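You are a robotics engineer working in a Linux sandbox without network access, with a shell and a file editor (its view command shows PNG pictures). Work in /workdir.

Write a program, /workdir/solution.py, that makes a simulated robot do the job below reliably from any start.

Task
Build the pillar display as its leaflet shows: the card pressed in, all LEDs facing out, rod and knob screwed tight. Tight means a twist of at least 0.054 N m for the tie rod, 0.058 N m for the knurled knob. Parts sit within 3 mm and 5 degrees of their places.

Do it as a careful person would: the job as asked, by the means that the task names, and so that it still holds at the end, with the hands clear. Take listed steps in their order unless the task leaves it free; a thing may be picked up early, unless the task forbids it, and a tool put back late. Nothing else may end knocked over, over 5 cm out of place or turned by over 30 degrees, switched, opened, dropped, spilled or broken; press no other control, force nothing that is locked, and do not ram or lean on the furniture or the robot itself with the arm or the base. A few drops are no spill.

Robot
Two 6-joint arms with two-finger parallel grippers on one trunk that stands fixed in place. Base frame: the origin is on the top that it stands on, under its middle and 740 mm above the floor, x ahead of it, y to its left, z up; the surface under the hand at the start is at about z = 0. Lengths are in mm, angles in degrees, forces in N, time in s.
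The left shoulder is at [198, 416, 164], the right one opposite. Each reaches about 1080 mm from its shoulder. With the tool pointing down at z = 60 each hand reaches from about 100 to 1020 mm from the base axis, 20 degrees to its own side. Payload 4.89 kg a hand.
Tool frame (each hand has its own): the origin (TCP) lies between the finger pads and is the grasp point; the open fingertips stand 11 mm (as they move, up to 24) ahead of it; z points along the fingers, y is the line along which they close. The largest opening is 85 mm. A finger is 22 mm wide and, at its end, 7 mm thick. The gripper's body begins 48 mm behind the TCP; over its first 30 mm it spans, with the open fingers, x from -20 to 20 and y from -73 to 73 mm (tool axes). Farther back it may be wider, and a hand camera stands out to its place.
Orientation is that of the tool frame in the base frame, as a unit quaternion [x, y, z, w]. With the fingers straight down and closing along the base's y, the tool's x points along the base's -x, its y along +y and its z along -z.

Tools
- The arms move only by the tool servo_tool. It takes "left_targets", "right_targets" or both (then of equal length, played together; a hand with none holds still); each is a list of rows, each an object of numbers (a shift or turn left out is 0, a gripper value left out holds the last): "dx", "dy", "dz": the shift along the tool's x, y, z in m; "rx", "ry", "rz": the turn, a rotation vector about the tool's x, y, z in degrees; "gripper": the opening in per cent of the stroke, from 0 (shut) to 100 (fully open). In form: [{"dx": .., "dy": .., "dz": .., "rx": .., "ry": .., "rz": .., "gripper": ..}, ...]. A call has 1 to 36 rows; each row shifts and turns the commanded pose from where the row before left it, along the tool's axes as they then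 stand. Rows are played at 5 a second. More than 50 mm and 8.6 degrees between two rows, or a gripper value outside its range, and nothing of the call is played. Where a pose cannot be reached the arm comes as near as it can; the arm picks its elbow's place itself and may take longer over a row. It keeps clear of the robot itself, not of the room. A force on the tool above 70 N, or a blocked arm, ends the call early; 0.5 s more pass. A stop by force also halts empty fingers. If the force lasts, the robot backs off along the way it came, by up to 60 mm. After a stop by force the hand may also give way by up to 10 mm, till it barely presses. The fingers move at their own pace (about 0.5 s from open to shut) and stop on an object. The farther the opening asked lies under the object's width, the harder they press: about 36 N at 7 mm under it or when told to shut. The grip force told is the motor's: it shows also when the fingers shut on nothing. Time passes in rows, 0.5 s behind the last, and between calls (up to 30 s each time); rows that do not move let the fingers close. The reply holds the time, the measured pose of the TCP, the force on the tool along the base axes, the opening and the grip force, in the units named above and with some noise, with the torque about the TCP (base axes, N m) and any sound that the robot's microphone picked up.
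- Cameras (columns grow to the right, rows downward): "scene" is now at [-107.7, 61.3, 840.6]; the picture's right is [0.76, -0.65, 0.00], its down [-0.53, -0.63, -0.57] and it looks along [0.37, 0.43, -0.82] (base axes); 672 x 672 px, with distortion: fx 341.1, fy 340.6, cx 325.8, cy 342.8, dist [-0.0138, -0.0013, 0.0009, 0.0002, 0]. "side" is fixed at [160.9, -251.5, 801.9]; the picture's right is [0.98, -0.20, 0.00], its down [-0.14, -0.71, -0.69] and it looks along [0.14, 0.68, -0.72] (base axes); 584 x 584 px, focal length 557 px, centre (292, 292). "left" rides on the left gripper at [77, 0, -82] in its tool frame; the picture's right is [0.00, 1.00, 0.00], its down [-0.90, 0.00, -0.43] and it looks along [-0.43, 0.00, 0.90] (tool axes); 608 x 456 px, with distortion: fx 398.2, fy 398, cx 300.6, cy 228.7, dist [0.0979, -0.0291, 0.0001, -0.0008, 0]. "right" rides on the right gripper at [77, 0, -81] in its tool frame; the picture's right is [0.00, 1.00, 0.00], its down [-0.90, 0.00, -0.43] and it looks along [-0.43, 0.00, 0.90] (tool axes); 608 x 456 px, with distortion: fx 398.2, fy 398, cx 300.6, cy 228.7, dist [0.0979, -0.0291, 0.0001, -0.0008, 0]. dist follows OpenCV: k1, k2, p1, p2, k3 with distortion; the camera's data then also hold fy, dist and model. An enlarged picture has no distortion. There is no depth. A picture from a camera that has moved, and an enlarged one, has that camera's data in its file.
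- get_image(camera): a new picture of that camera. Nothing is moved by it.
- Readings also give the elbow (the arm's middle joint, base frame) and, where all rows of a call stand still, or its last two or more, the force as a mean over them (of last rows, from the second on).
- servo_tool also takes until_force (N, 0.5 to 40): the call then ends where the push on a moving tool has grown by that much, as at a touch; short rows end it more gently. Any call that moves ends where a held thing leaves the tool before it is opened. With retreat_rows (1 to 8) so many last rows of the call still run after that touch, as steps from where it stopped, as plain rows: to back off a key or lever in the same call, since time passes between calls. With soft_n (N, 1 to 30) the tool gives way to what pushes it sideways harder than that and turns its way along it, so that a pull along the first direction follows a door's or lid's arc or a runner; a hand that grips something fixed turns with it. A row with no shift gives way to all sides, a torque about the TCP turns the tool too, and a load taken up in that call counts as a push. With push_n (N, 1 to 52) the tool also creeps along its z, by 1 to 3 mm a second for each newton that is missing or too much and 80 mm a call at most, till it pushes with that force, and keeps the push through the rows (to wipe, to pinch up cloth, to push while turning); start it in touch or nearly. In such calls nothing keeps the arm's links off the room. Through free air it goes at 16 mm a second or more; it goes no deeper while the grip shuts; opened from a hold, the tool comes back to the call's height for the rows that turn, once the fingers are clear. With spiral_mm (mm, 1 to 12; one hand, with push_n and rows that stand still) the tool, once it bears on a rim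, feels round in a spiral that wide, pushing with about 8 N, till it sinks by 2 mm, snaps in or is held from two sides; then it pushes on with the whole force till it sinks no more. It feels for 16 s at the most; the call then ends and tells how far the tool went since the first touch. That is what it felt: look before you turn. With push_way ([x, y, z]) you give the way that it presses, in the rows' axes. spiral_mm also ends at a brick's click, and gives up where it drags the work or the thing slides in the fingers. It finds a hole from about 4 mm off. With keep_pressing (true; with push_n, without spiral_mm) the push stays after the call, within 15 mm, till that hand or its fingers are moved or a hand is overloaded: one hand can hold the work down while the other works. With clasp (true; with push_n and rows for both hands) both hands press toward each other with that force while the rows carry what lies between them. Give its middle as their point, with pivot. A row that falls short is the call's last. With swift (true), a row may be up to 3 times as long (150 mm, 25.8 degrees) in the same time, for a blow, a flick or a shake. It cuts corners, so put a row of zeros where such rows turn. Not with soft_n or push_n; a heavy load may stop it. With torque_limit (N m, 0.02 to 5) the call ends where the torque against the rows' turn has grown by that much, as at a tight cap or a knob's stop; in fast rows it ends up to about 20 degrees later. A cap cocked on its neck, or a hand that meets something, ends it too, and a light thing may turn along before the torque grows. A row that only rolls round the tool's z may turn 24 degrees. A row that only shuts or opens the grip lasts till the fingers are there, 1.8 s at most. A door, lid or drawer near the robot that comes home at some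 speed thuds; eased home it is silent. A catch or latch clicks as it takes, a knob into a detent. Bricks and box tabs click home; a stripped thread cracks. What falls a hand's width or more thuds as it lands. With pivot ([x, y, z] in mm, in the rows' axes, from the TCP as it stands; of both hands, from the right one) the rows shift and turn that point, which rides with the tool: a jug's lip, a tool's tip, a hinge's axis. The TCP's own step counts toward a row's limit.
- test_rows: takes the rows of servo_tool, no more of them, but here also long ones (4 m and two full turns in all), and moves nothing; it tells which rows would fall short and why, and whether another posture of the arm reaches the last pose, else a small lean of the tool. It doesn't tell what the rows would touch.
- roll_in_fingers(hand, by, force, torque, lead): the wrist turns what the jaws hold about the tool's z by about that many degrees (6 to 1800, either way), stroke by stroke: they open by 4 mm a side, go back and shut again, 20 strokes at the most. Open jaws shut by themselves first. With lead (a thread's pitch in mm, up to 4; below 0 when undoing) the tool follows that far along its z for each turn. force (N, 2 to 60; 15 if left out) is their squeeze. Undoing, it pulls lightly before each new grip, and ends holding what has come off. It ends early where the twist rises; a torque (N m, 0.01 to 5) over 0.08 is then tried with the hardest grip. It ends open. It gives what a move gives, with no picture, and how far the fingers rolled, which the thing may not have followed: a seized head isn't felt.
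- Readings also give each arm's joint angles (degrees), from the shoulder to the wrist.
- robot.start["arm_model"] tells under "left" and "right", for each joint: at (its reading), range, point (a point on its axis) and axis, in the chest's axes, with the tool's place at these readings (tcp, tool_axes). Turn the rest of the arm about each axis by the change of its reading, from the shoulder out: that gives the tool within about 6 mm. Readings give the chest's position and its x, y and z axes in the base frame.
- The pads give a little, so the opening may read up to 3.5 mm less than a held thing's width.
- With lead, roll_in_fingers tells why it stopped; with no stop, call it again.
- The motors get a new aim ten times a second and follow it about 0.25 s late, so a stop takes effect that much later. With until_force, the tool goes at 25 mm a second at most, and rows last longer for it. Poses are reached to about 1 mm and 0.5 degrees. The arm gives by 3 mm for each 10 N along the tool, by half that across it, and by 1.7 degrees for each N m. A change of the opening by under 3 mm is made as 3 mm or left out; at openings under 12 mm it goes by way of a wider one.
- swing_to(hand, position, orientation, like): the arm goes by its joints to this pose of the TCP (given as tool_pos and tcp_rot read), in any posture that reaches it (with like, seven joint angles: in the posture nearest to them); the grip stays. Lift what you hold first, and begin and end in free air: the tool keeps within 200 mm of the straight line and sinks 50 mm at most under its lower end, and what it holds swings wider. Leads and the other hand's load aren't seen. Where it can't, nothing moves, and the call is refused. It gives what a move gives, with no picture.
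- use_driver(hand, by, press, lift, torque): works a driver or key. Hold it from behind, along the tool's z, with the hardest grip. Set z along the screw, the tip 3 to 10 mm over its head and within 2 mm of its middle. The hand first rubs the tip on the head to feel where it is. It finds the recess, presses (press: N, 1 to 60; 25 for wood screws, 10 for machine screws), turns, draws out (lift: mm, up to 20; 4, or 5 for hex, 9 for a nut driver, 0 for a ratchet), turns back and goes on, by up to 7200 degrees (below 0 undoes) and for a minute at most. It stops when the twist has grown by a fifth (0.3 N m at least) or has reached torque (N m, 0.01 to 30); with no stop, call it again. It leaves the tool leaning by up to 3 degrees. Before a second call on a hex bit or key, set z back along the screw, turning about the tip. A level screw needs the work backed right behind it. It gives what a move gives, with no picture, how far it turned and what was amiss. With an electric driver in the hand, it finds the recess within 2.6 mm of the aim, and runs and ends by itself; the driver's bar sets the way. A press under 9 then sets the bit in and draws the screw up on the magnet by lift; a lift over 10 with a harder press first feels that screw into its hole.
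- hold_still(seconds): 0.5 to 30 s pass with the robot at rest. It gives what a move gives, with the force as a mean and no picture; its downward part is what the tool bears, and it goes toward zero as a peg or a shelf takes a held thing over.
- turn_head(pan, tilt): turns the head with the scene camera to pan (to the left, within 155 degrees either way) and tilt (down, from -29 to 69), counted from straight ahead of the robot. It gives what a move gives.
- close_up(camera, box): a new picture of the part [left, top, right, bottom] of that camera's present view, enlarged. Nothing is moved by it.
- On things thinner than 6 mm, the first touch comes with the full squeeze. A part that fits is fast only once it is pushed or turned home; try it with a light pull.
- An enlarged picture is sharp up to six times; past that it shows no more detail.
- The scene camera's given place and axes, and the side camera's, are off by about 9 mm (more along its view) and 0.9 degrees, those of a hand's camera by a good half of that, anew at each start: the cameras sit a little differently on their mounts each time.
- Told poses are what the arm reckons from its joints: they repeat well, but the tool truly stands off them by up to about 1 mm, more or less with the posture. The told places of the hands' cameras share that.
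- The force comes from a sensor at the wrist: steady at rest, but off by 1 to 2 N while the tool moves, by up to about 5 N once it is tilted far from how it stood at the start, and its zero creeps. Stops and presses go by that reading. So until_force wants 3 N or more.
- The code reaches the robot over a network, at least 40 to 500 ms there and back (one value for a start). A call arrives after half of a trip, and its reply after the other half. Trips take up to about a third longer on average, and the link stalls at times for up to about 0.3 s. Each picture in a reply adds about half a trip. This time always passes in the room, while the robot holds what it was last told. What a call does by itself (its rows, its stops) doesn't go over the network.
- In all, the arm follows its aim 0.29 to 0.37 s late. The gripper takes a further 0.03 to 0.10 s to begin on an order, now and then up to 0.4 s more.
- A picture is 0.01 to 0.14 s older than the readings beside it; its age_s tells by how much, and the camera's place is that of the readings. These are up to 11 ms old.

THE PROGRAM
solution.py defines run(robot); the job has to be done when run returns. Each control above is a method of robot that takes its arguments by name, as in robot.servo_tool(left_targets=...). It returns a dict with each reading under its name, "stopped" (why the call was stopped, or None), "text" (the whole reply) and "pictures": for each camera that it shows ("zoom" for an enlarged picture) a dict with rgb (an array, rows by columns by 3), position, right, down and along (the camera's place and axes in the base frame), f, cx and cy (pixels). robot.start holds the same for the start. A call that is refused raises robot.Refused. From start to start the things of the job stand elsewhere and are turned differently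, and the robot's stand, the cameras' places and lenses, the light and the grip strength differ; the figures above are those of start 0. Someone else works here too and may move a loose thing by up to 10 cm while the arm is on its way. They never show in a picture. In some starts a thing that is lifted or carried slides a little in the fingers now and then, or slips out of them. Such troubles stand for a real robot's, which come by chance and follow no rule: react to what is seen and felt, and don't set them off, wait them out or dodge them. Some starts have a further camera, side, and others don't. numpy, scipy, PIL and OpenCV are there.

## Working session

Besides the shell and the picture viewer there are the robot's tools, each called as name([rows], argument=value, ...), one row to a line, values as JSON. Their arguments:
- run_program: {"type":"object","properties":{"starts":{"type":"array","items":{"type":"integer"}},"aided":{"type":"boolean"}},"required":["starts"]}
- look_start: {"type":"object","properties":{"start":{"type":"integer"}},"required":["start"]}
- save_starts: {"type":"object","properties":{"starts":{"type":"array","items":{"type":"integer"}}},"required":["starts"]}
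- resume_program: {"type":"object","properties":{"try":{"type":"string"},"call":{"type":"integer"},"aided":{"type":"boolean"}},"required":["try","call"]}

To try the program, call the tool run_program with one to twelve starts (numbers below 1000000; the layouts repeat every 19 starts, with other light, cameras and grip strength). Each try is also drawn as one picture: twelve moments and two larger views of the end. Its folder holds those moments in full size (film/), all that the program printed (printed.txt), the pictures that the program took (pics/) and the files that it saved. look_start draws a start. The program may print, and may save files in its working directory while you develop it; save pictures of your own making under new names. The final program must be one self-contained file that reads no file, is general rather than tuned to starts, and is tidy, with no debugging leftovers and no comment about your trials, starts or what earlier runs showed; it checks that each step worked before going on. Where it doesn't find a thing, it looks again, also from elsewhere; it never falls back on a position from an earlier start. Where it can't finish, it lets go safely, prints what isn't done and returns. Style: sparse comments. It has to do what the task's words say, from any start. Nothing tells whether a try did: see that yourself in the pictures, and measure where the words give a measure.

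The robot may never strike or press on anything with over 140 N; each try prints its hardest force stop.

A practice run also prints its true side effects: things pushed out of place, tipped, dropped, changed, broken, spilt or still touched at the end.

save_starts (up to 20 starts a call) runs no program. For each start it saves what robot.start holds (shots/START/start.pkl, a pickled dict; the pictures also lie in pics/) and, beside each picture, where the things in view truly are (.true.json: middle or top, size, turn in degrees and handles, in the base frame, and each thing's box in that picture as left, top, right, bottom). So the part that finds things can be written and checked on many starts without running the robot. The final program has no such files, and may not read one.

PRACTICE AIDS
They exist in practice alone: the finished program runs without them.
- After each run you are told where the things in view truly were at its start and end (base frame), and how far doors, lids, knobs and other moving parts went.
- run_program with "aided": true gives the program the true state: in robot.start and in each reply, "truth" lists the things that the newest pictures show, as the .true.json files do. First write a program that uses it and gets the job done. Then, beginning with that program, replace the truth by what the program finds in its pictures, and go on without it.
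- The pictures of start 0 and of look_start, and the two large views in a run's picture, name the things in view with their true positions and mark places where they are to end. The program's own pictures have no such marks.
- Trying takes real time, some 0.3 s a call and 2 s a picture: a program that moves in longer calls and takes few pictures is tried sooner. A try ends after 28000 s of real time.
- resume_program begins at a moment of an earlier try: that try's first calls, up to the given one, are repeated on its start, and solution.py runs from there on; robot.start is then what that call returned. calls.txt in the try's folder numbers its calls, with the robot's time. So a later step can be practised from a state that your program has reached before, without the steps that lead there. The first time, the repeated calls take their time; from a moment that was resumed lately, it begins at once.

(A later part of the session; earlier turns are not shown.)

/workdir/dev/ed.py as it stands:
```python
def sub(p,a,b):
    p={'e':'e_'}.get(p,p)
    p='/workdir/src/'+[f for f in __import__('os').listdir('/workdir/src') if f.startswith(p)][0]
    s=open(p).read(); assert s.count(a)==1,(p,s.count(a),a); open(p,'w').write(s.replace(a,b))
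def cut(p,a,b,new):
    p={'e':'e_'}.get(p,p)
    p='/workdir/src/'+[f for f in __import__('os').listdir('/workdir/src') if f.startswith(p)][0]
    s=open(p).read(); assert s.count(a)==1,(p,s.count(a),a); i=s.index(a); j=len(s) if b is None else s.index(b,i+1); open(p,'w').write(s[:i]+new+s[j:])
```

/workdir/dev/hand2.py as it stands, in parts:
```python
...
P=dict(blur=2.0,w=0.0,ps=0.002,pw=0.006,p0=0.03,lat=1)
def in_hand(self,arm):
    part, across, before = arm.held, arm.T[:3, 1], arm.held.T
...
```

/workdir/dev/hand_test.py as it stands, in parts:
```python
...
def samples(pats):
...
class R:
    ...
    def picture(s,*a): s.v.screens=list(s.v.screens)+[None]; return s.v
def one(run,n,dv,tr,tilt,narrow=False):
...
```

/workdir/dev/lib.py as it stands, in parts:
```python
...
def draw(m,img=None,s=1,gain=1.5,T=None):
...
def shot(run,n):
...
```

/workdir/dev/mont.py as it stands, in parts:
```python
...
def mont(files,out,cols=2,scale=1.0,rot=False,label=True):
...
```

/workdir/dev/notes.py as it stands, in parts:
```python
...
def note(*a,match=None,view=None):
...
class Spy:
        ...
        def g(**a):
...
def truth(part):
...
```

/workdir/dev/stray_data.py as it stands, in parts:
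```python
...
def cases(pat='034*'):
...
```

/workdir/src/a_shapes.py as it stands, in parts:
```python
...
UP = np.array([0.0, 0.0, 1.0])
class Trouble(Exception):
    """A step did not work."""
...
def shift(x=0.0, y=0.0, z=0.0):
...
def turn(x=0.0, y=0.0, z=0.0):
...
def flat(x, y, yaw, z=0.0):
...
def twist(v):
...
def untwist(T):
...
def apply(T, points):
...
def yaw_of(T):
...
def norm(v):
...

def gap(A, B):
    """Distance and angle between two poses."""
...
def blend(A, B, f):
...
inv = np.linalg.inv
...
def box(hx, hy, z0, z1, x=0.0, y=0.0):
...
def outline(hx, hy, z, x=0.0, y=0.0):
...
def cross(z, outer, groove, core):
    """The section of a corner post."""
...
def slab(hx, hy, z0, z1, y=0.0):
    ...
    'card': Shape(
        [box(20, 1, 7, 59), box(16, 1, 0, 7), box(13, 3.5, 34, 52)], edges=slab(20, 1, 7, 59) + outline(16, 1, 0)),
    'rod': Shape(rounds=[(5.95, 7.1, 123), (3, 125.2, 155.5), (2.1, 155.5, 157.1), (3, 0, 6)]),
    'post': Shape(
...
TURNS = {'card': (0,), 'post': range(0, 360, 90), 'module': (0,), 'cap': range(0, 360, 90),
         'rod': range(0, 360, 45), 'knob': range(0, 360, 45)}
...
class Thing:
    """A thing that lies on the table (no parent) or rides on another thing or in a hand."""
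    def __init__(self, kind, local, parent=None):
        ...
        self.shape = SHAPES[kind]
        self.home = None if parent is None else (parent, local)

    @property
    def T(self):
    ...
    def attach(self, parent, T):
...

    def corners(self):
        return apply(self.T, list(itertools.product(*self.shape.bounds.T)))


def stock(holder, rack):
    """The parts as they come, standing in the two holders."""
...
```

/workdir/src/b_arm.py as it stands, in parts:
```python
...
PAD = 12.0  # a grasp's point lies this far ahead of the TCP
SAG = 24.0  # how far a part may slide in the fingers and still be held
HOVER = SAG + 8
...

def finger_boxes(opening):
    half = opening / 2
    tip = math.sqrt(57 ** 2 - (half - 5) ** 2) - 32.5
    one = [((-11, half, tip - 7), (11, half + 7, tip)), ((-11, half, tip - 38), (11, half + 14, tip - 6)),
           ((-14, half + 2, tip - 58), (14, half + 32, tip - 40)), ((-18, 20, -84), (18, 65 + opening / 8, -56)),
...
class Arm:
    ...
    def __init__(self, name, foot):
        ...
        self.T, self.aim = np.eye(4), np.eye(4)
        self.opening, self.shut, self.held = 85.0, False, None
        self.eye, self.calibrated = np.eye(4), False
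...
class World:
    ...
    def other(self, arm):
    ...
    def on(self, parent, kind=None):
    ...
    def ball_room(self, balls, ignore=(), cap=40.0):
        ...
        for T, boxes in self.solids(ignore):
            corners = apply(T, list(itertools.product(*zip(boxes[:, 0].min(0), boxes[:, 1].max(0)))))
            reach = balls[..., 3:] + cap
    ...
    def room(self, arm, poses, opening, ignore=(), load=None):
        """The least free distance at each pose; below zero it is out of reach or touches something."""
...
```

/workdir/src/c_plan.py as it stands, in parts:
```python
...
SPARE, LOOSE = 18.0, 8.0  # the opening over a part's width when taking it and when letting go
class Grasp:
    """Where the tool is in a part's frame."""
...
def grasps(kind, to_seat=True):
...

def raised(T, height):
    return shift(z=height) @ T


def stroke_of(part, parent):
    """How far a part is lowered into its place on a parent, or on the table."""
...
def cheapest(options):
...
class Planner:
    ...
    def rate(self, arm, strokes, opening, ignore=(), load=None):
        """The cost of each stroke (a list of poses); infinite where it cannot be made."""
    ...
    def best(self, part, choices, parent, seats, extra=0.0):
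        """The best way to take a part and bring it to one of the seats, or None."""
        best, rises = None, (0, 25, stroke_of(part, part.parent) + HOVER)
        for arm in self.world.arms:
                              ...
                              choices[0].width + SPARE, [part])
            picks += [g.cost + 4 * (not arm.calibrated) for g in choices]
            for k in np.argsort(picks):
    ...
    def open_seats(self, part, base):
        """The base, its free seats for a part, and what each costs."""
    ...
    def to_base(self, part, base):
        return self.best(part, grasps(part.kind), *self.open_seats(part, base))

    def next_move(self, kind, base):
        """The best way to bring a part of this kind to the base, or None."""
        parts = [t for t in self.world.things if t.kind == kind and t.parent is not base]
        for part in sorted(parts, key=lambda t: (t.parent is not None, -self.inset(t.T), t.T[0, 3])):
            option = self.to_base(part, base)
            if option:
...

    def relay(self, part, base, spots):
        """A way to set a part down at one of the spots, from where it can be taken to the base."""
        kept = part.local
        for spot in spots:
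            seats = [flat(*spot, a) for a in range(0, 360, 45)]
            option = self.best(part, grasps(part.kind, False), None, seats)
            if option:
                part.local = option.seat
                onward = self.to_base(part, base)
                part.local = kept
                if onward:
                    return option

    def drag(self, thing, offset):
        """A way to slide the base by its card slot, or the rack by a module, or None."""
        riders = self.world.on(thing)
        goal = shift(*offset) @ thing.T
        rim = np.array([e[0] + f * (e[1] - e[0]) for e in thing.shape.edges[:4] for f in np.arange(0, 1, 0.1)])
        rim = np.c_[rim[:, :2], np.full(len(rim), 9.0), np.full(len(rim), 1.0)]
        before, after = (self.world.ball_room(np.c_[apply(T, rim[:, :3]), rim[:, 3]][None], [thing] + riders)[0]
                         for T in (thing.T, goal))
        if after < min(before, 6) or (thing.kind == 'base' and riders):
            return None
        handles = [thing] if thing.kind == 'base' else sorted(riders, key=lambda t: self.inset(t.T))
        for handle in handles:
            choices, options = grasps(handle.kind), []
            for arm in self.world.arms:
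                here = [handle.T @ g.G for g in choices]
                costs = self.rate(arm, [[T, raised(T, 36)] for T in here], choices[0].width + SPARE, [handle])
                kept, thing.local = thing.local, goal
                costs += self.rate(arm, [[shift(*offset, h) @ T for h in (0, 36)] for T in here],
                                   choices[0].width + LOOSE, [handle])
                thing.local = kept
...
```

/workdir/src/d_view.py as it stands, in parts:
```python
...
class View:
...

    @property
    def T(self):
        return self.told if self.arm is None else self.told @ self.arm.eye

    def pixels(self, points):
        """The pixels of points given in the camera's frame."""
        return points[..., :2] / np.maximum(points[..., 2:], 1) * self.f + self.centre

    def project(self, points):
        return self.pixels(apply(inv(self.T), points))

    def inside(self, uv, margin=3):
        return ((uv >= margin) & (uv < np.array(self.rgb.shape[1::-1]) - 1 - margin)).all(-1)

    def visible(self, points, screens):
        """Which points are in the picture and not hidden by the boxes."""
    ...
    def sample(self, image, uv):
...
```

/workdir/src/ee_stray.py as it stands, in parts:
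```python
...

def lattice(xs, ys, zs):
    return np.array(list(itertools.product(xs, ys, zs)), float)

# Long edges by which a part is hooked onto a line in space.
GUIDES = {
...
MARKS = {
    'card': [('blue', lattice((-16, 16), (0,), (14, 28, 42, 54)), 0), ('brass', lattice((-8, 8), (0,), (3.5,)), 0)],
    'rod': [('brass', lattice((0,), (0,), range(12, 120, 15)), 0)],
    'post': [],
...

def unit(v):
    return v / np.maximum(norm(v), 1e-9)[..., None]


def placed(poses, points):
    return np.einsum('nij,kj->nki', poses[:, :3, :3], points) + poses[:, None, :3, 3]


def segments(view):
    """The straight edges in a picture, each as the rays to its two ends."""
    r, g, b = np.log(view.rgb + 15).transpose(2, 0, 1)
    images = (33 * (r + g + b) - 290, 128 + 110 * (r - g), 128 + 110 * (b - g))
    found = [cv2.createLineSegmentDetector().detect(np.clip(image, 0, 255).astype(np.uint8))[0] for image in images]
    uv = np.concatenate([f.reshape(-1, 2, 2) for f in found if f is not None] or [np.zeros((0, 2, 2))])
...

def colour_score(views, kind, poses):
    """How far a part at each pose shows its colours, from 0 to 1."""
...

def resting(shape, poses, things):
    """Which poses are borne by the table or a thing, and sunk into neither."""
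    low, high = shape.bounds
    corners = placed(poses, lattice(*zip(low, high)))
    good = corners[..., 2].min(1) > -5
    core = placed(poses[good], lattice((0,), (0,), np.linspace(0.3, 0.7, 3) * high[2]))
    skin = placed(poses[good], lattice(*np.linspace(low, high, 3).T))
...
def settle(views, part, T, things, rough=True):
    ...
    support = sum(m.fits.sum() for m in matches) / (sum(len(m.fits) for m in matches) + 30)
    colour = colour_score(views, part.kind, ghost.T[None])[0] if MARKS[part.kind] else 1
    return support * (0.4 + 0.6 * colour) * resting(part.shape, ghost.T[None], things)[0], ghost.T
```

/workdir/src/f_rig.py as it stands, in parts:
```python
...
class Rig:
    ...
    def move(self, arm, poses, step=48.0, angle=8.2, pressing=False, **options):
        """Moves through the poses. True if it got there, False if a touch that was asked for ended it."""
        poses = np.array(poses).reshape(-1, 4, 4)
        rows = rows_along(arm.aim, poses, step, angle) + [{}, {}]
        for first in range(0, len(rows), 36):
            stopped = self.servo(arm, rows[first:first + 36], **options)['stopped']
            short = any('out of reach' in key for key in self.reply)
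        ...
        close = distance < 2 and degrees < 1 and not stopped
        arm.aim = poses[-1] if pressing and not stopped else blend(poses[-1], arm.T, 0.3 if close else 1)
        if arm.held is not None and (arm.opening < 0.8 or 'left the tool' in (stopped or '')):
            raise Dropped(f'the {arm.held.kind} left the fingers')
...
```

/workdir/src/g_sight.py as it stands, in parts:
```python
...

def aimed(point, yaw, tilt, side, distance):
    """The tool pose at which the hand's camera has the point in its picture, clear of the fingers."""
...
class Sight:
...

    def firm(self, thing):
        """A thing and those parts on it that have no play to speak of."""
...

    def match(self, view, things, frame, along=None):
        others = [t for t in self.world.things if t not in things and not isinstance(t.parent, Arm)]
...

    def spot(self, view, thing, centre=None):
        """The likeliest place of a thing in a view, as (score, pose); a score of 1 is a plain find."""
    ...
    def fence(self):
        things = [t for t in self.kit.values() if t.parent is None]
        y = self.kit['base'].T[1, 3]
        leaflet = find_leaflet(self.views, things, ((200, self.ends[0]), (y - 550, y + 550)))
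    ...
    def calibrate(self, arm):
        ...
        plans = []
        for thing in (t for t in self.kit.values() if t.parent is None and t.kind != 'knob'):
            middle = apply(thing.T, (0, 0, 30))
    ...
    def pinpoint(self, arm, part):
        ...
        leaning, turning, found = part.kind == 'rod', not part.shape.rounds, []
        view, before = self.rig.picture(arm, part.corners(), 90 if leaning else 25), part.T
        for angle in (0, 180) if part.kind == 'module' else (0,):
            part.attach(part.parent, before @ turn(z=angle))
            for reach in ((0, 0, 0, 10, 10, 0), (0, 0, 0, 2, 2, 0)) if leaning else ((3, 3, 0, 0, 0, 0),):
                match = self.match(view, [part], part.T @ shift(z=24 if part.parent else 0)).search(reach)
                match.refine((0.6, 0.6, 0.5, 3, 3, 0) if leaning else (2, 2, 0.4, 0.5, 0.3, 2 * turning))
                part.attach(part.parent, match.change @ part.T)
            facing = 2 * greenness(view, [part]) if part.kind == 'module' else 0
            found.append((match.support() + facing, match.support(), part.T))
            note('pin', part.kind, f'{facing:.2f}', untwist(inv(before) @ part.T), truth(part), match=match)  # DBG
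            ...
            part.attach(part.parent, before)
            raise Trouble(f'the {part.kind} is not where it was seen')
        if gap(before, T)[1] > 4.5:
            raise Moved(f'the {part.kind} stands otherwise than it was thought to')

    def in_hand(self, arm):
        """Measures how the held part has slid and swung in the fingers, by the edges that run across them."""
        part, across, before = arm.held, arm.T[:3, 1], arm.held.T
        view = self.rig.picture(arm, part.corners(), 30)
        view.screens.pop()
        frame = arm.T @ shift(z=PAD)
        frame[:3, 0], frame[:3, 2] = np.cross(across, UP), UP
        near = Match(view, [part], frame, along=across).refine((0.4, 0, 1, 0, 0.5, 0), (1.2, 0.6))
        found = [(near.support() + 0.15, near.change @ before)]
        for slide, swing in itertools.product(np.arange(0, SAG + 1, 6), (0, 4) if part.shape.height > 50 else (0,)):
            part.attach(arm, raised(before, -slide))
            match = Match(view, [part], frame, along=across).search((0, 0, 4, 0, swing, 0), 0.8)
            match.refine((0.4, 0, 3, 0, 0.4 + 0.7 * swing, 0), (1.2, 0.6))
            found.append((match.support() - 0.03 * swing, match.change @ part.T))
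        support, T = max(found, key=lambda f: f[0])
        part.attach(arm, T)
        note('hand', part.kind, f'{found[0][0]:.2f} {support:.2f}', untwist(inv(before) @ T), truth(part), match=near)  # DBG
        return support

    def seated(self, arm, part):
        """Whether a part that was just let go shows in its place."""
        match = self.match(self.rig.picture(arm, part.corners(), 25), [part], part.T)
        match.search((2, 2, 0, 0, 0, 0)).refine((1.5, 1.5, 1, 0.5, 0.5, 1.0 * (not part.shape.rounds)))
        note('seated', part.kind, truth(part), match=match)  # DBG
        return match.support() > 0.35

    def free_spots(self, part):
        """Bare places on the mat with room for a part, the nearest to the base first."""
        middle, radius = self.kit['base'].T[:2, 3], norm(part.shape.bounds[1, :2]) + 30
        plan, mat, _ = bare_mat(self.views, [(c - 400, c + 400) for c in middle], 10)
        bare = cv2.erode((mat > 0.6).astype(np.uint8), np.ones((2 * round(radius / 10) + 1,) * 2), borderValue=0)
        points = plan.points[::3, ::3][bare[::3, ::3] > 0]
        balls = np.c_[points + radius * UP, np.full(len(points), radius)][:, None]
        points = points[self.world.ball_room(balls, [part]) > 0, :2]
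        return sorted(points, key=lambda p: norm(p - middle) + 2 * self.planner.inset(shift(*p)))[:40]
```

View /tmp/a.png

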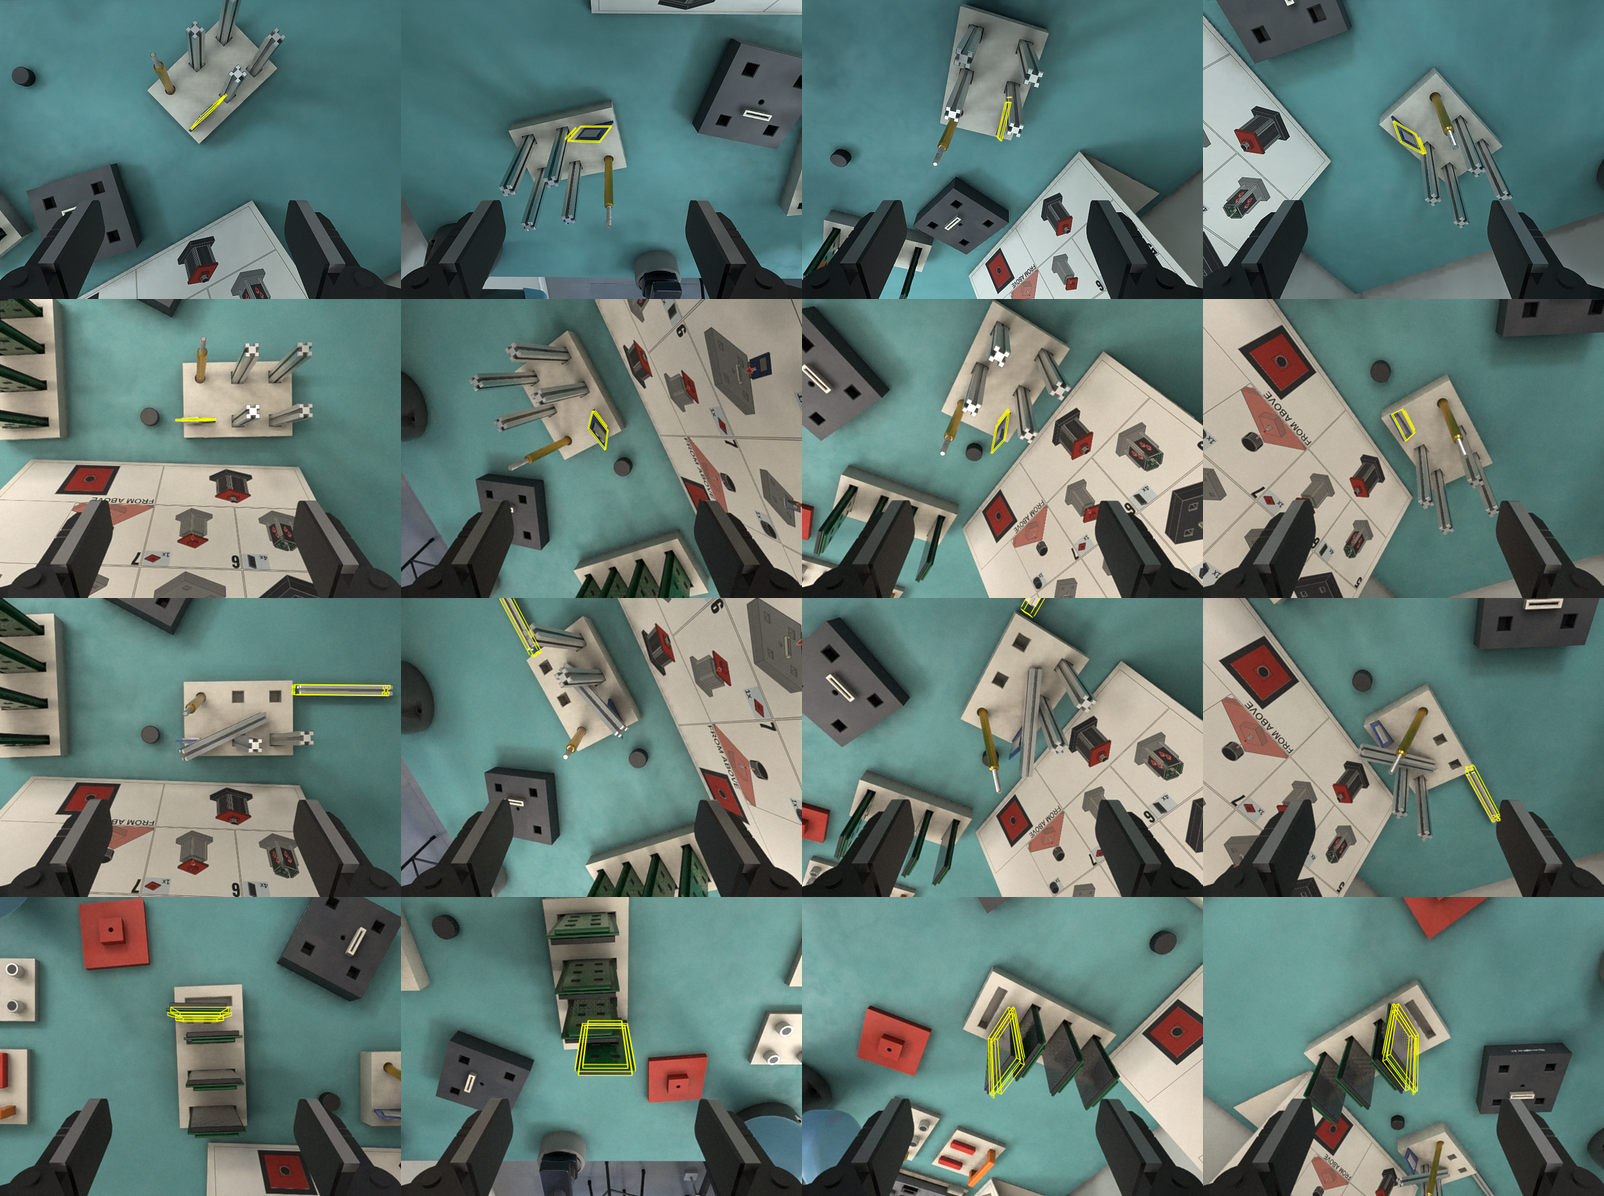

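```bash
cd /workdir && grep -h " eye " runs/03[24]*/log.txt; python3 - <<'E'
import sys; sys.path.insert(0,'/workdir/dev')
from stray_data import *
for run,n,kind,views,th,x,tr in cases():
    if (run[-2:],n) not in (('51',21),('51',76),('45',14),('52',30),('47',69)): continue
    big=[t for t in th if t.kind==('rack' if kind=='module' else 'holder')][0]
    D=shot(run,n)[3]['truth']; D=D.get('things',[]) if isinstance(D,dict) else D
    c=[t['centre'] for t in D if t['name']==('module holder' if kind=='module' else 'post holder')]
    print(run,n,big.T[:3,3],c)
    for v in views:
        m=Match(v,[big],big.T,[t for t in th if t is not big]).search((8,8,0,0,0,3)).refine((6,6,3,0,0,4))
        print('  ',m.T[:3,3],round(m.support(),2),'cam',v.T[:3,3].round(),round(yaw_of(v.T)))
E
```

```text
131 eye left 5 [ 5.54 -0.35  4.26  0.53 -0.03 -0.22  0.16 -5.26  0.11 -0.22] 0.16
153 eye right 5 [-2.13 -1.36 -0.65  0.5   0.13  0.13  2.5  -0.26 -0.03  0.02] 0.16
212 eye right 5 [ 0.37  1.83  0.09  0.5  -0.35 -0.05 -1.27  2.7  -0.04 -0.14] 0.15
142 eye left 5 [ 1.82  1.57  5.29  0.45 -0.27 -0.3  -2.93 -1.71  0.18 -0.17] 0.20
183 eye right 5 [ 2.87 -5.44 -2.99 -0.21 -0.05  0.04 -0.22  2.41  0.02  0.13] 0.19
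85 eye right 4 [ 2.97 -0.1  -7.91  0.31 -0.27 -0.02 -3.24 10.36 -0.02  0.09] 0.17
128 eye left 5 [ 5.91 -1.79 -3.03 -0.13 -0.64 -0.11 -1.38  2.59 -0.05 -0.09] 0.16
134 eye left 5 [-0.04 -0.52 -7.4   0.38 -0.39  0.19 -0.05 -3.16 -0.05 -0.62] 0.22
172 eye left 5 [-3.39  6.61  6.64  0.38 -0.21  0.06  2.08 -4.25 -0.17 -0.13] 0.17
034_start45 14 [334.3  174.96   0.07] [[334.0, 175.0, 14.0]]
   [333.91 174.67   0.43] 0.94 cam [411. 113. 426.] 60
   [335.63 174.7    0.98] 0.64 cam [566. 124. 382.] -90
   [334.03 174.91  -0.08] 0.93 cam [289. 291. 383.] 30
   [334.18 174.56   0.17] 0.94 cam [284. -32. 383.] 150
034_start47 69 [403.16 -75.4   -0.01] [[403.0, -76.0, 14.0]]
   [403.13 -75.04   0.99] 0.92 cam [357. -68. 422.] 90
   [403.57 -74.63   0.67] 0.91 cam [509. -79. 378.] -90
   [402.83 -75.35  -0.33] 0.86 cam [237.  90. 378.] 29
   [403.71 -75.55   0.91] 0.87 cam [ 226. -231.  377.] 150
034_start51 21 [428.34 251.71   0.23] [[429.0, 249.0, 14.0]]
   [429.25 251.56   0.14] 0.93 cam [495. 199. 426.] 90
   [429.36 253.54   1.74] 0.78 cam [619. 199. 396.] -30
   [427.22 252.29  -0.55] 0.93 cam [369. 359. 382.] 30
   [431.66 250.9    1.71] 0.94 cam [368.  37. 381.] 150
034_start51 76 [385.21 -67.82   0.13] [[384.0, -69.0, 14.0]]
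   [385.98 -68.78   0.05] 0.9 cam [364. -82. 426.] 90
   [386.99 -65.95   0.34] 0.67 cam [516. -83. 382.] -91
   [384.87 -68.45   0.28] 0.81 cam [236.  78. 382.] 30
   [388.53 -69.89   1.91] 0.89 cam [ 237. -243.  382.] 150
034_start52 30 [239.78 272.88  -0.13] [[240.0, 273.0, 14.0]]
   [238.95 272.     0.19] 0.57 cam [341. 218. 412.] 89
   [239.13 272.69   0.55] 0.73 cam [446. 216. 386.] -30
   [238.67 272.66  -0.09] 0.75 cam [212. 370. 375.] 30
   [239.6  272.46  -1.29] 0.71 cam [217.  71. 374.] 150
```

```bash
cd /workdir && python3 - <<'E'
import sys; sys.path.insert(0,'dev')
from ed import *
sub('a','''        [box(20, 1, 7, 59), box(16, 1, 0, 7), box(13, 3.5, 34, 52)], edges=slab(20, 1, 7, 59) + outline(16, 1, 0)),''',
'''        [box(20, 1, 7, 59), box(16, 1, 0, 7), box(13, 3.5, 34, 52)],
        edges=slab(20, 1, 7, 59) + outline(16, 1, 0) + slab(13, 3.5, 34, 52)),''')
sub('ee','''    'card': [('blue', lattice((-16, 16), (0,), (14, 28, 42, 54)), 0), ('brass', lattice((-8, 8), (0,), (3.5,)), 0)],
''','''    'card': [('blue', lattice((-16.5, 16.5), (0,), (14, 35, 55)), 0), ('blue', lattice((0,), (0,), (18, 27)), 0),
             ('brass', lattice((-8, 8), (0,), (3.5,)), 0), ('light', lattice((-7, 7), (0,), (43,)), 0)],
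''')
cut('ee','def colour_score','def resting','''def colour_score(views, kind, poses, things=()):
    """How far a part at each pose shows its colours where the things don't hide it, from 0 to 1."""
    total, count = np.full(len(poses), 0.5), np.ones(len(poses))
    for view, (colour, points, face) in itertools.product(views, MARKS[kind]):
        points = placed(poses, points)
        uv = view.project(points)
        facing = face * (unit(view.T[:3, 3] - poses[:, :3, 3]) * poses[:, :3, 1]).sum(1) >= 0.3 * abs(face)
        seen = view.inside(uv) & facing[:, None]
        if things:
            seen &= view.visible(points.reshape(-1, 3), [(t.T, t.shape.screens) for t in things]).reshape(seen.shape)
        total += (view.sample(colours(view)[colour].astype(np.float32), uv) * seen).sum(1)
        count += seen.sum(1)
    return total / count


''')
sub('ee','''    corners = placed(poses, lattice(*zip(low, high)))
    good = corners[..., 2].min(1) > -5
''','''    good = placed(poses, np.concatenate([lattice(*b.T) for b in shape.screens]))[..., 2].min(1) > -5
''')
sub('ee','colour_score(views, part.kind, ghost.T[None])[0]','colour_score(views, part.kind, ghost.T[None], things)[0]')
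E
python3 dev/stray_test.py card rod; python3 dev/hand2.py "w=0.7,blur=1.25"
```

```text
45 14 card OK  good 0.41 k4 d0.9 a1.8 | wrong 0.38 k14 d1.9 a4.3 | far none 2+7s
47 24 card OK  good 0.68 k0 d0.5 a0.8 | wrong 0.29 k6 d12.9 a4.7 | far 0.13 2+3s
47 31 rod OK  good 0.70 k12 d1.0 a0.1 | wrong 0.58 k8 d5.0 a0.2 | far none 1+5s
51 21 card OK  good 0.34 k5 d3.4 a0.0 | wrong 0.28 k10 d7.4 a2.3 | far none 2+8s
51 28 rod OK  good 0.38 k0 d1.8 a1.9 | wrong 0.38 k3 d8.6 a1.9 | far 0.00 1+6s
52 30 card OK  good 0.66 k1 d1.7 a1.6 | wrong 0.48 k9 d8.5 a22.0 | far none 3+7s
52 43 rod OK  good 0.65 k9 d2.1 a1.4 | wrong 0.49 k8 d10.9 a0.6 | far 0.28 1+5s
0 7
{'blur': 1.25, 'w': 0.7, 'ps': 0.002, 'pw': 0.006, 'p0': 0.03, 'lat': 1} {'cardX': '2/6', 'rodX': '4/5', 'postX': '10/35', 'moduleX': '6/24', 'capX': '0/7', 'moduleS': '3/27', 'cardS': '1/22', 'rodS': '0/9', 'postS': '0/28', 'capS': '0/6', 'knobS': '1/5'}
```

```bash
cd /workdir && cp -r src /tmp/src_before_stray && python3 - <<'E'
import sys; sys.path.insert(0,'dev')
from ed import *
# ---- shapes
sub('a','''        self.home = None if parent is None else (parent, local)
''','''        self.home = None if parent is None else (parent, local)
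        self.views, self.sunk = [], 0  # for a part that went astray: the pictures that show it, and how deep it may stick
''')
sub('a','''    def corners(self):
        return apply(self.T, list(itertools.product(*self.shape.bounds.T)))
''','''    @property
    def astray(self):
        return self.parent is None and bool(self.views)

    @property
    def upright(self):
        return self.T[2, 2] > 0.85

    def corners(self):
        return apply(self.T, lattice(*self.shape.bounds.T))

    def drawn(self, G, distance):
        """The tool's pose in a grasp G, drawn back the way that the part comes out."""
        return shift(*distance * (self.T[:3, 2] if self.upright else UP)) @ self.T @ G
''')
sub('a','''def gap(A, B):''','''def unit(v):
    return v / np.maximum(norm(v), 1e-9)[..., None]


def lattice(xs, ys, zs):
    return np.array(list(itertools.product(xs, ys, zs)), float)


def raised(T, height):
    return shift(z=height) @ T


def gap(A, B):''')
sub('c','''def raised(T, height):
    return shift(z=height) @ T


''','')
cut('ee','def lattice','# Long edges','')
cut('ee','def unit','def placed','')
sub('b','''def finger_boxes(opening):
    half = opening / 2
    tip = math.sqrt(57 ** 2 - (half - 5) ** 2) - 32.5
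''','''def fingertip(opening):
    """How far the fingers' ends are ahead of the TCP."""
    return math.sqrt(57 ** 2 - (opening / 2 - 5) ** 2) - 32.5


def finger_boxes(opening):
    half, tip = opening / 2, fingertip(opening)
''')
sub('b','apply(T, list(itertools.product(*zip(boxes[:, 0].min(0), boxes[:, 1].max(0)))))','apply(T, lattice(*zip(boxes[:, 0].min(0), boxes[:, 1].max(0))))')
# ---- planner
sub('c','''def stroke_of(part, parent):''','''def slanted_grasps(kind, across):
    """Grasps for a part that lies or leans, closing along its y or, if across, along its x.

    The fingers come slantwise over its top end and may have to stop short of what it lies on.
    """
    width, half, heights = {
        'card': ((7, 20, (48,)), (40, 3.5, (44, 36))), 'rod': ((12, 6, (108, 90, 70)),) * 2,
        'post': ((15, 7.5, (121, 100, 80)),) * 2, 'module': ((13, 33, (104, 85)), (66, 6.5, (100, 80))),
        'cap': ((34, 17, (24,)), (34, 17, (24,))), 'knob': ((28, 14, (12,)),) * 2}[kind][across]
    found = []
    for yaw, tilt, (rank, height) in itertools.product((0, 180), (25, 35, 45, 55, 65), enumerate(heights)):
        t = math.radians(tilt)
        short = (fingertip(width) - PAD) * math.sin(t) + 11 * math.cos(t) - half + 0.6
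        for aside in {max(short, 0, half - 14), max(0, half - 14), max(short, half - 3)}:
            found += [Grasp(yaw + 90 * across, s * tilt, height, width, s * aside, 3 * rank + aside / 2) for s in (1, -1)]
    return found


def stroke_of(part, parent):''')
cut('c','        best, rises = None, (0, 25, stroke_of(part, part.parent) + HOVER)','            picks += [g.cost','''        best, rises = None, (0, 25, stroke_of(part, part.parent) + part.sunk + HOVER)
        for arm in self.world.arms:
            picks = self.rate(arm, [[part.drawn(g.G, h) for h in rises] for g in choices],
                              min(choices[0].width + SPARE, 85), [part])
            if part.astray:
                picks += self.rate(arm, [[part.drawn(g.G, 1)] for g in choices], choices[0].width, [part])
''')
sub('c','''        return self.best(part, grasps(part.kind), *self.open_seats(part, base))
''','''        return self.best(part, grasps(part.kind), *self.open_seats(part, base)) if part.upright else None
''')
sub('c','''        parts = [t for t in self.world.things if t.kind == kind and t.parent is not base]
''','''        parts = [t for t in self.world.things if t.kind == kind and t.parent is not base]
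        parts = [t for t in parts if t.astray] or parts
''')
cut('c','    def relay(self','    def drag(self','''    def relay(self, part, base, spots):
        """A way to set a part down at one of the spots, from where it can be taken to the base."""
        kept = part.local
        for spot in spots:
            option = self.shift_to(part, None, [flat(*spot, a) for a in range(0, 360, 45)])
            if option:
                part.local = option.seat
                onward = self.to_base(part, base)
                part.local = kept
                if onward:
                    return option

    def shift_to(self, part, parent, seats):
        """The best way, by any grasp, to stand a part in one of the seats, or None."""
        sets = [grasps(part.kind, False)] if part.upright else []
        sets += [slanted_grasps(part.kind, across) for across in (0, 1) if part.astray]
        return cheapest(self.best(part, choices, parent, seats) for choices in sets)

    def rescue(self, part, base, spots):
        """A way to bring a stray part back to its holder or to stand it on the table; it may be turned end for end."""
        kept, options = part.local, []
        ways = [kept] + [kept @ end_for_end(part)] * (part.kind in ('post', 'module') and kept[2, 2] < 0.5)
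        for part.local in ways:
            parent, seat = part.home
            option = parent and self.shift_to(part, parent, [seat @ turn(z=a) for a in TURNS[part.kind]])
            if not option and part.kind not in ('card', 'rod'):
                option = self.relay(part, base, spots)
            if option:
                return option
        part.local = kept

''')
sub('c','kept, options = part.local, []','kept = part.local')
sub('a','''def stock(holder, rack):''','''def end_for_end(part):
    return shift(z=part.shape.height) @ turn(y=180)


def stock(holder, rack):''')
# ---- rig
sub('f','''        poses = np.array(poses).reshape(-1, 4, 4)
        rows = rows_along''','''        poses = np.array(poses).reshape(-1, 4, 4)
        if self.in_the_way(arm, poses) and not self.world.other(arm).shut:
            self.park(self.world.other(arm), [arm.T, *poses[::-2]])
        rows = rows_along''')
sub('f','''        arm.aim = poses[-1] if pressing and not stopped else blend(poses[-1], arm.T, 0.3 if close else 1)
''','''        pressing = (pressing or norm(self.force(arm)) > 12) and not stopped and not short
        arm.aim = poses[-1] if pressing else blend(poses[-1], arm.T, 0.3 if close else 1)
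''')
# ---- sight
sub('g','''def aimed(point''','''class Missing(Trouble):
    """A part is not where it was thought to be."""


def aimed(point''')
sub('g','''    def firm(self, thing):''','''    def standing(self):
        return [t for t in self.kit.values() if t in self.world.things and t.parent is None and not t.astray]

    def firm(self, thing):''')
sub('g','''        things = [t for t in self.kit.values() if t.parent is None]
        y =''','''        things = self.standing()
        y =''')
sub('g',"for thing in (t for t in self.kit.values() if t.parent is None and t.kind != 'knob'):","for thing in (t for t in self.standing() if t.kind != 'knob'):")
sub('g','''        view, before = self.rig.picture(arm, part.corners(), 90 if leaning else 25), part.T
''','''        view, before = self.rig.picture(arm, part.corners(), 90 if leaning else 25), part.T
        if part.views:
            score, T = settle(part.views + [view], part, before, self.others(part), False)
            near = self.match(view, [Thing(part.kind, T)], T, [part]).refine((1, 1, 1, 0, 0, 0))
            note('pin2', part.kind, f'{score:.2f}', untwist(inv(before) @ T), truth(part), match=near)  # DBG
            if near.support() < 0.25 or gap(before, T)[0] > 8:
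                raise Missing(f'the {part.kind} is not where it was seen')
            return part.attach(part.parent, near.change @ T)
''')
sub('g','''            raise Trouble(f'the {part.kind} is not where it was seen')
        if gap(before, T)[1] > 4.5:''','''            raise Missing(f'the {part.kind} is not where it was seen')
        if gap(before, T)[1] > 4.5:''')
cut('g','    def match(self, view','    def spot(self','''    def others(self, *things):
        return [t for t in self.world.things if t not in things and not isinstance(t.parent, Arm)]

    def match(self, view, things, frame, but=()):
        return Match(view, things, frame, self.others(*things, *but))

''')
cut('g','    def in_hand(self','    def free_spots','''    def in_hand(self, arm):
        """Measures how the held part has slid and swung in the fingers; if it has, against two backgrounds."""
        part, views = arm.held, []
        while True:
            views.append(self.rig.picture(arm, np.concatenate([part.corners(), part.corners() - SAG * UP]), 20))
            views[-1].screens.pop()
            T, higher = hanging(views, part, arm), raised(arm.aim, 45)
            note('hand', part.kind, len(views), untwist(inv(part.T) @ T), truth(part, T), match=Match(views[-1], [part], part.T), extra=dict(opening=arm.opening, gripped=arm.gripped))  # DBG
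            if len(views) == 2 or max(gap(T, part.T)) < 1.5 or self.world.room(arm, higher, arm.opening)[0] < 0:
                break
            self.rig.move(arm, higher, 15)
        part.attach(arm, T)
        arm.gripped = arm.opening

    def seated(self, arm, part):
        """Whether a part that was just let go shows in its place."""
        match = self.match(self.rig.picture(arm, part.corners(), 25), [part], part.T @ shift(z=part.shape.height))
        match.search((2, 2, 0, 0, 0, 0)).refine((1.5, 1.5, 1, 0.5, 0.5, 1.0 * (not part.shape.rounds)))
        note('seated', part.kind, truth(part), match=match)  # DBG
        return match.support() > 0.4 and abs(match.x[2]) < 2.5

    def surround(self, point, distance, offsets, points=None):
        """Pictures of a point, with the camera as near as may be to these offsets from above it."""
        views, arm = [], None
        for offset in offsets:
            poses = [(cost + norm((T @ MOUNT)[:2, 3] - point[:2] - offset) / (distance / 25), T)
                     for cost, T in self.around(point, (distance, distance + 60), arm and arm.T)]
            with suppress(NoWay):
                arm = self.vantage([a for a in self.world.arms if a.calibrated], [], poses)
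                views.append(self.rig.picture(arm, points))
        return views

    def follow(self, views):
        """Takes in small shifts of the things on the table, such as a falling part causes."""
        for thing in self.standing():
            match = max((self.fit(view, thing) for view in views), key=lambda m: m.fits.sum() * m.support())
            if match.support() > 0.55 and max(gap(match.T, thing.T)) > 2:
                thing.local = match.T

    def search(self, part, places, likely):
        """Looks for a fallen part round each of the places in turn, first from afar and then from near."""
        sides = np.array([(1, 0), (-0.5, 0.87), (-0.5, -0.87), (0, 0)])
        for place in places:
            views = self.surround(np.r_[place, 20], 400, 170 * sides)
            if len(views) < 2:
                continue
            self.follow(views)
            found = candidates(views, part, self.others(), place, likely)
            note('far', part.kind, np.round(place), *[f'{s:.2f}' for s, _ in found[:3]], view=views[-1], more=views)  # DBG
            while found and found[0][0] > 0.22:
                middle = apply(found[0][1], part.shape.bounds.mean(0))
                same = [norm(apply(T, part.shape.bounds.mean(0)) - middle) < 30 for _, T in found]
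                seeds = [T for (_, T), near in zip(found, same) if near][:6]
                found = [f for f, near in zip(found, same) if not near and f[0] > 0.35]
                ghost = Thing(part.kind, seeds[0])
                self.world.things.append(ghost)
                try:
                    close = self.surround(middle, 260, 95 * sides[:3], lattice(*np.add.outer(middle, (-45, 45))).tolist()
                                          + ghost.corners().tolist())
                finally:
                    self.world.things.remove(ghost)
                close = close if len(close) > 2 else close + views
                score, T = candidates(close, part, self.others(), middle[:2], seeds)[0]
                note('near', part.kind, f'{score:.2f}', truth(part, T), view=close[0], more=close, pose=T)  # DBG
                if score > 0.33:
                    part.views = close
                    return T
        raise Trouble(f'the fallen {part.kind} was not found')

''')
open('src/ee_stray.py','a').write('''

def candidates(views, part, things, centre, seeds):
    """The poses in which the views may show a part, as (score, pose), the best first."""
    poses = list(seeds) + likely_poses(views, part, things, centre)
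    return sorted((settle(views, part, T, things) for T in poses), key=lambda f: -f[0])


def hanging(views, part, arm):
    """The pose of a held part that best fits the pictures, if it may have slid down and swung between the pads."""
    across, before = arm.T[:3, 1], part.T
    frame = arm.T @ shift(z=PAD)
    frame[:3, 0] = unit(np.cross(across, UP))
    frame[:3, 2] = np.cross(frame[:3, 0], across)
    tips = apply(arm.T, lattice((-11, 11), (0,), (fingertip(arm.opening),)))
    least, most = -5, part.corners()[:, 2].max() - tips[:, 2].min()
    if part.kind == 'rod':
        least, most = (most - 36, most) if arm.opening < 9 else (least, most - 33)
    firm, swings = abs(arm.opening - arm.gripped) < 0.8, np.arange(-10, 10.1, 0.4) if part.shape.height > 50 else (0,)
    for view in views:
        view.told = views[-1].told
    found = []
    for anchor in np.arange(least, max(most, 1) + 2, 6.0):
        ghost = Thing(part.kind, raised(before, -anchor))
        matches = [Match(view, [ghost], frame) for view in views]
        refine(matches, (0, 1, 0, 0.7, 0, 1), (1.2, 0.6))
        for m in matches if min(len(m.points) for m in matches) >= 5 else ():
            grid = np.array([(0, 0, z, 0, w, 0) for z in np.arange(-3, 3, 0.5) for w in swings])
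            strength = m.view.strength(np.array([m.pixels(x + m.x) for x in grid]), m.normals(), 1.25)
            crossing = np.abs(m.tangents[:, 1]) > 0.7
            score = (0 if m is matches[0] else score) + (strength[:, crossing].sum(1) / (crossing.sum() + 3)
                                                        + 0.7 * strength[:, ~crossing].mean(1)) / len(views)
            if m is matches[-1]:
                slide, swing = np.abs(anchor - grid[:, 2]), np.abs(grid[:, 4])
                score += firm * (0.03 * (slide < 1.1) * (swing < 0.7) - 0.002 * slide) - 0.006 * swing
                found.append((score.max(), frame @ twist(grid[score.argmax()]) @ inv(frame) @ ghost.T))
    ghost = Thing(part.kind, max(found, key=lambda f: f[0], default=(0, before))[1])
    matches = [Match(view, [ghost], frame, along=across) for view in views]
    refine(matches, (0.4, 0, 1, 0, 0.5, 0), (1.2, 0.6))
    return matches[-1].change @ ghost.T
''')
sub('b','self.opening, self.shut, self.held = 85.0, False, None','self.opening, self.gripped, self.shut, self.held = 85.0, 0.0, False, None')
E
cat > dev/hand3.py <<'E'
import sys; sys.path.insert(0,'/workdir/dev')
from hand_test import *
def in_hand(self,arm):
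    part=arm.held; v=self.rig.picture(); v.screens.pop(); arm.gripped=part.gripped
    if part.kind=='rod' and arm.opening==10: arm.opening=arm.gripped=12
    part.attach(arm,hanging([v],part,arm)); return 0
Sight.in_hand=in_hand
S={}
for run,n,dv,tr,tilt in samples(['034','032','030_start12','030_start15']):
    k,sup,e,t,dt=one(run,n,dv,tr,tilt); bad=np.abs(e).max()>2.6 or abs(t-tilt)>2.6
    S.setdefault(k+('S' if run<'034' else 'X'),[]).append((bad,dt))
    if bad and run<'034': print(run,n,k,f'slide {dv[2]+tr[2]:.0f} err',e,f'tilt {t:.1f}/{tilt}')
print({k:f'{sum(b for b,_ in v)}/{len(v)} {np.mean(v,0)[1]:.1f}s' for k,v in S.items()},flush=True)
E
python3 dev/hand3.py
```

```text
032_start40 90 module slide -0 err [ 0.56  0.77 -2.61] tilt 1.0/0
032_start41 44 card slide -6 err [-0.85 -0.13  8.33] tilt 3.9/5
032_start41 109 module slide -26 err [ -1.14  -2.52 -32.85] tilt 4.5/7
032_start41 111 module slide -27 err [  5.81  -4.71 -20.97] tilt 1.7/9
030_start12 61 module slide -1 err [ 1.32 -0.14 -6.44] tilt 2.0/0
030_start15 81 module slide 1 err [2.59 0.8  1.18] tilt 2.8/0
030_start15 83 module slide -2 err [5.14 0.9  3.03] tilt 5.7/1
{'cardX': '2/6 0.4s', 'rodX': '4/5 0.4s', 'postX': '9/35 0.4s', 'moduleX': '6/24 0.5s', 'capX': '1/7 0.1s', 'cardS': '1/28 0.3s', 'rodS': '0/13 0.3s', 'postS': '0/50 0.4s', 'moduleS': '6/48 0.4s', 'capS': '0/11 0.1s', 'knobS': '0/11 0.1s'}
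```

```bash
cd /workdir && cat > dev/hand4.py <<'E'
import sys; sys.path.insert(0,'/workdir/dev')
from hand_test import *
ims=[]
want=[('032_start40',90),('032_start41',109),('030_start12',61),('030_start15',81),('030_start15',83),('032_start41',44)]
for run,n,dv,tr,tilt in samples(['032','030_start12','030_start15']):
    if (run,n) not in want: continue
    v,th,ch,d=shot(run,n); part=ch[0]; arm=v.arm; arm.held=part; est=part.T
    part.attach(arm,part.T@inv(twist(dv))); arm.opening=arm.gripped=13
    T=hanging([v],part,arm); g=Thing(part.kind,T); m=Match(v,[g],T)
    im=np.clip(255*(v.rgb/255)**0.55,0,255).astype(np.uint8); im2=draw(m,im.copy())
    uv=m.pixels(m.x); c=int(uv[:,0].mean())
    ims.append(Image.fromarray(np.hstack([im[:,c-45:c+45],im2[:,c-45:c+45]])).resize((270,684),Image.BICUBIC))
mont(ims,'/tmp/a.png',6)
E
python3 dev/hand4.py
```

```text
(no output)
```

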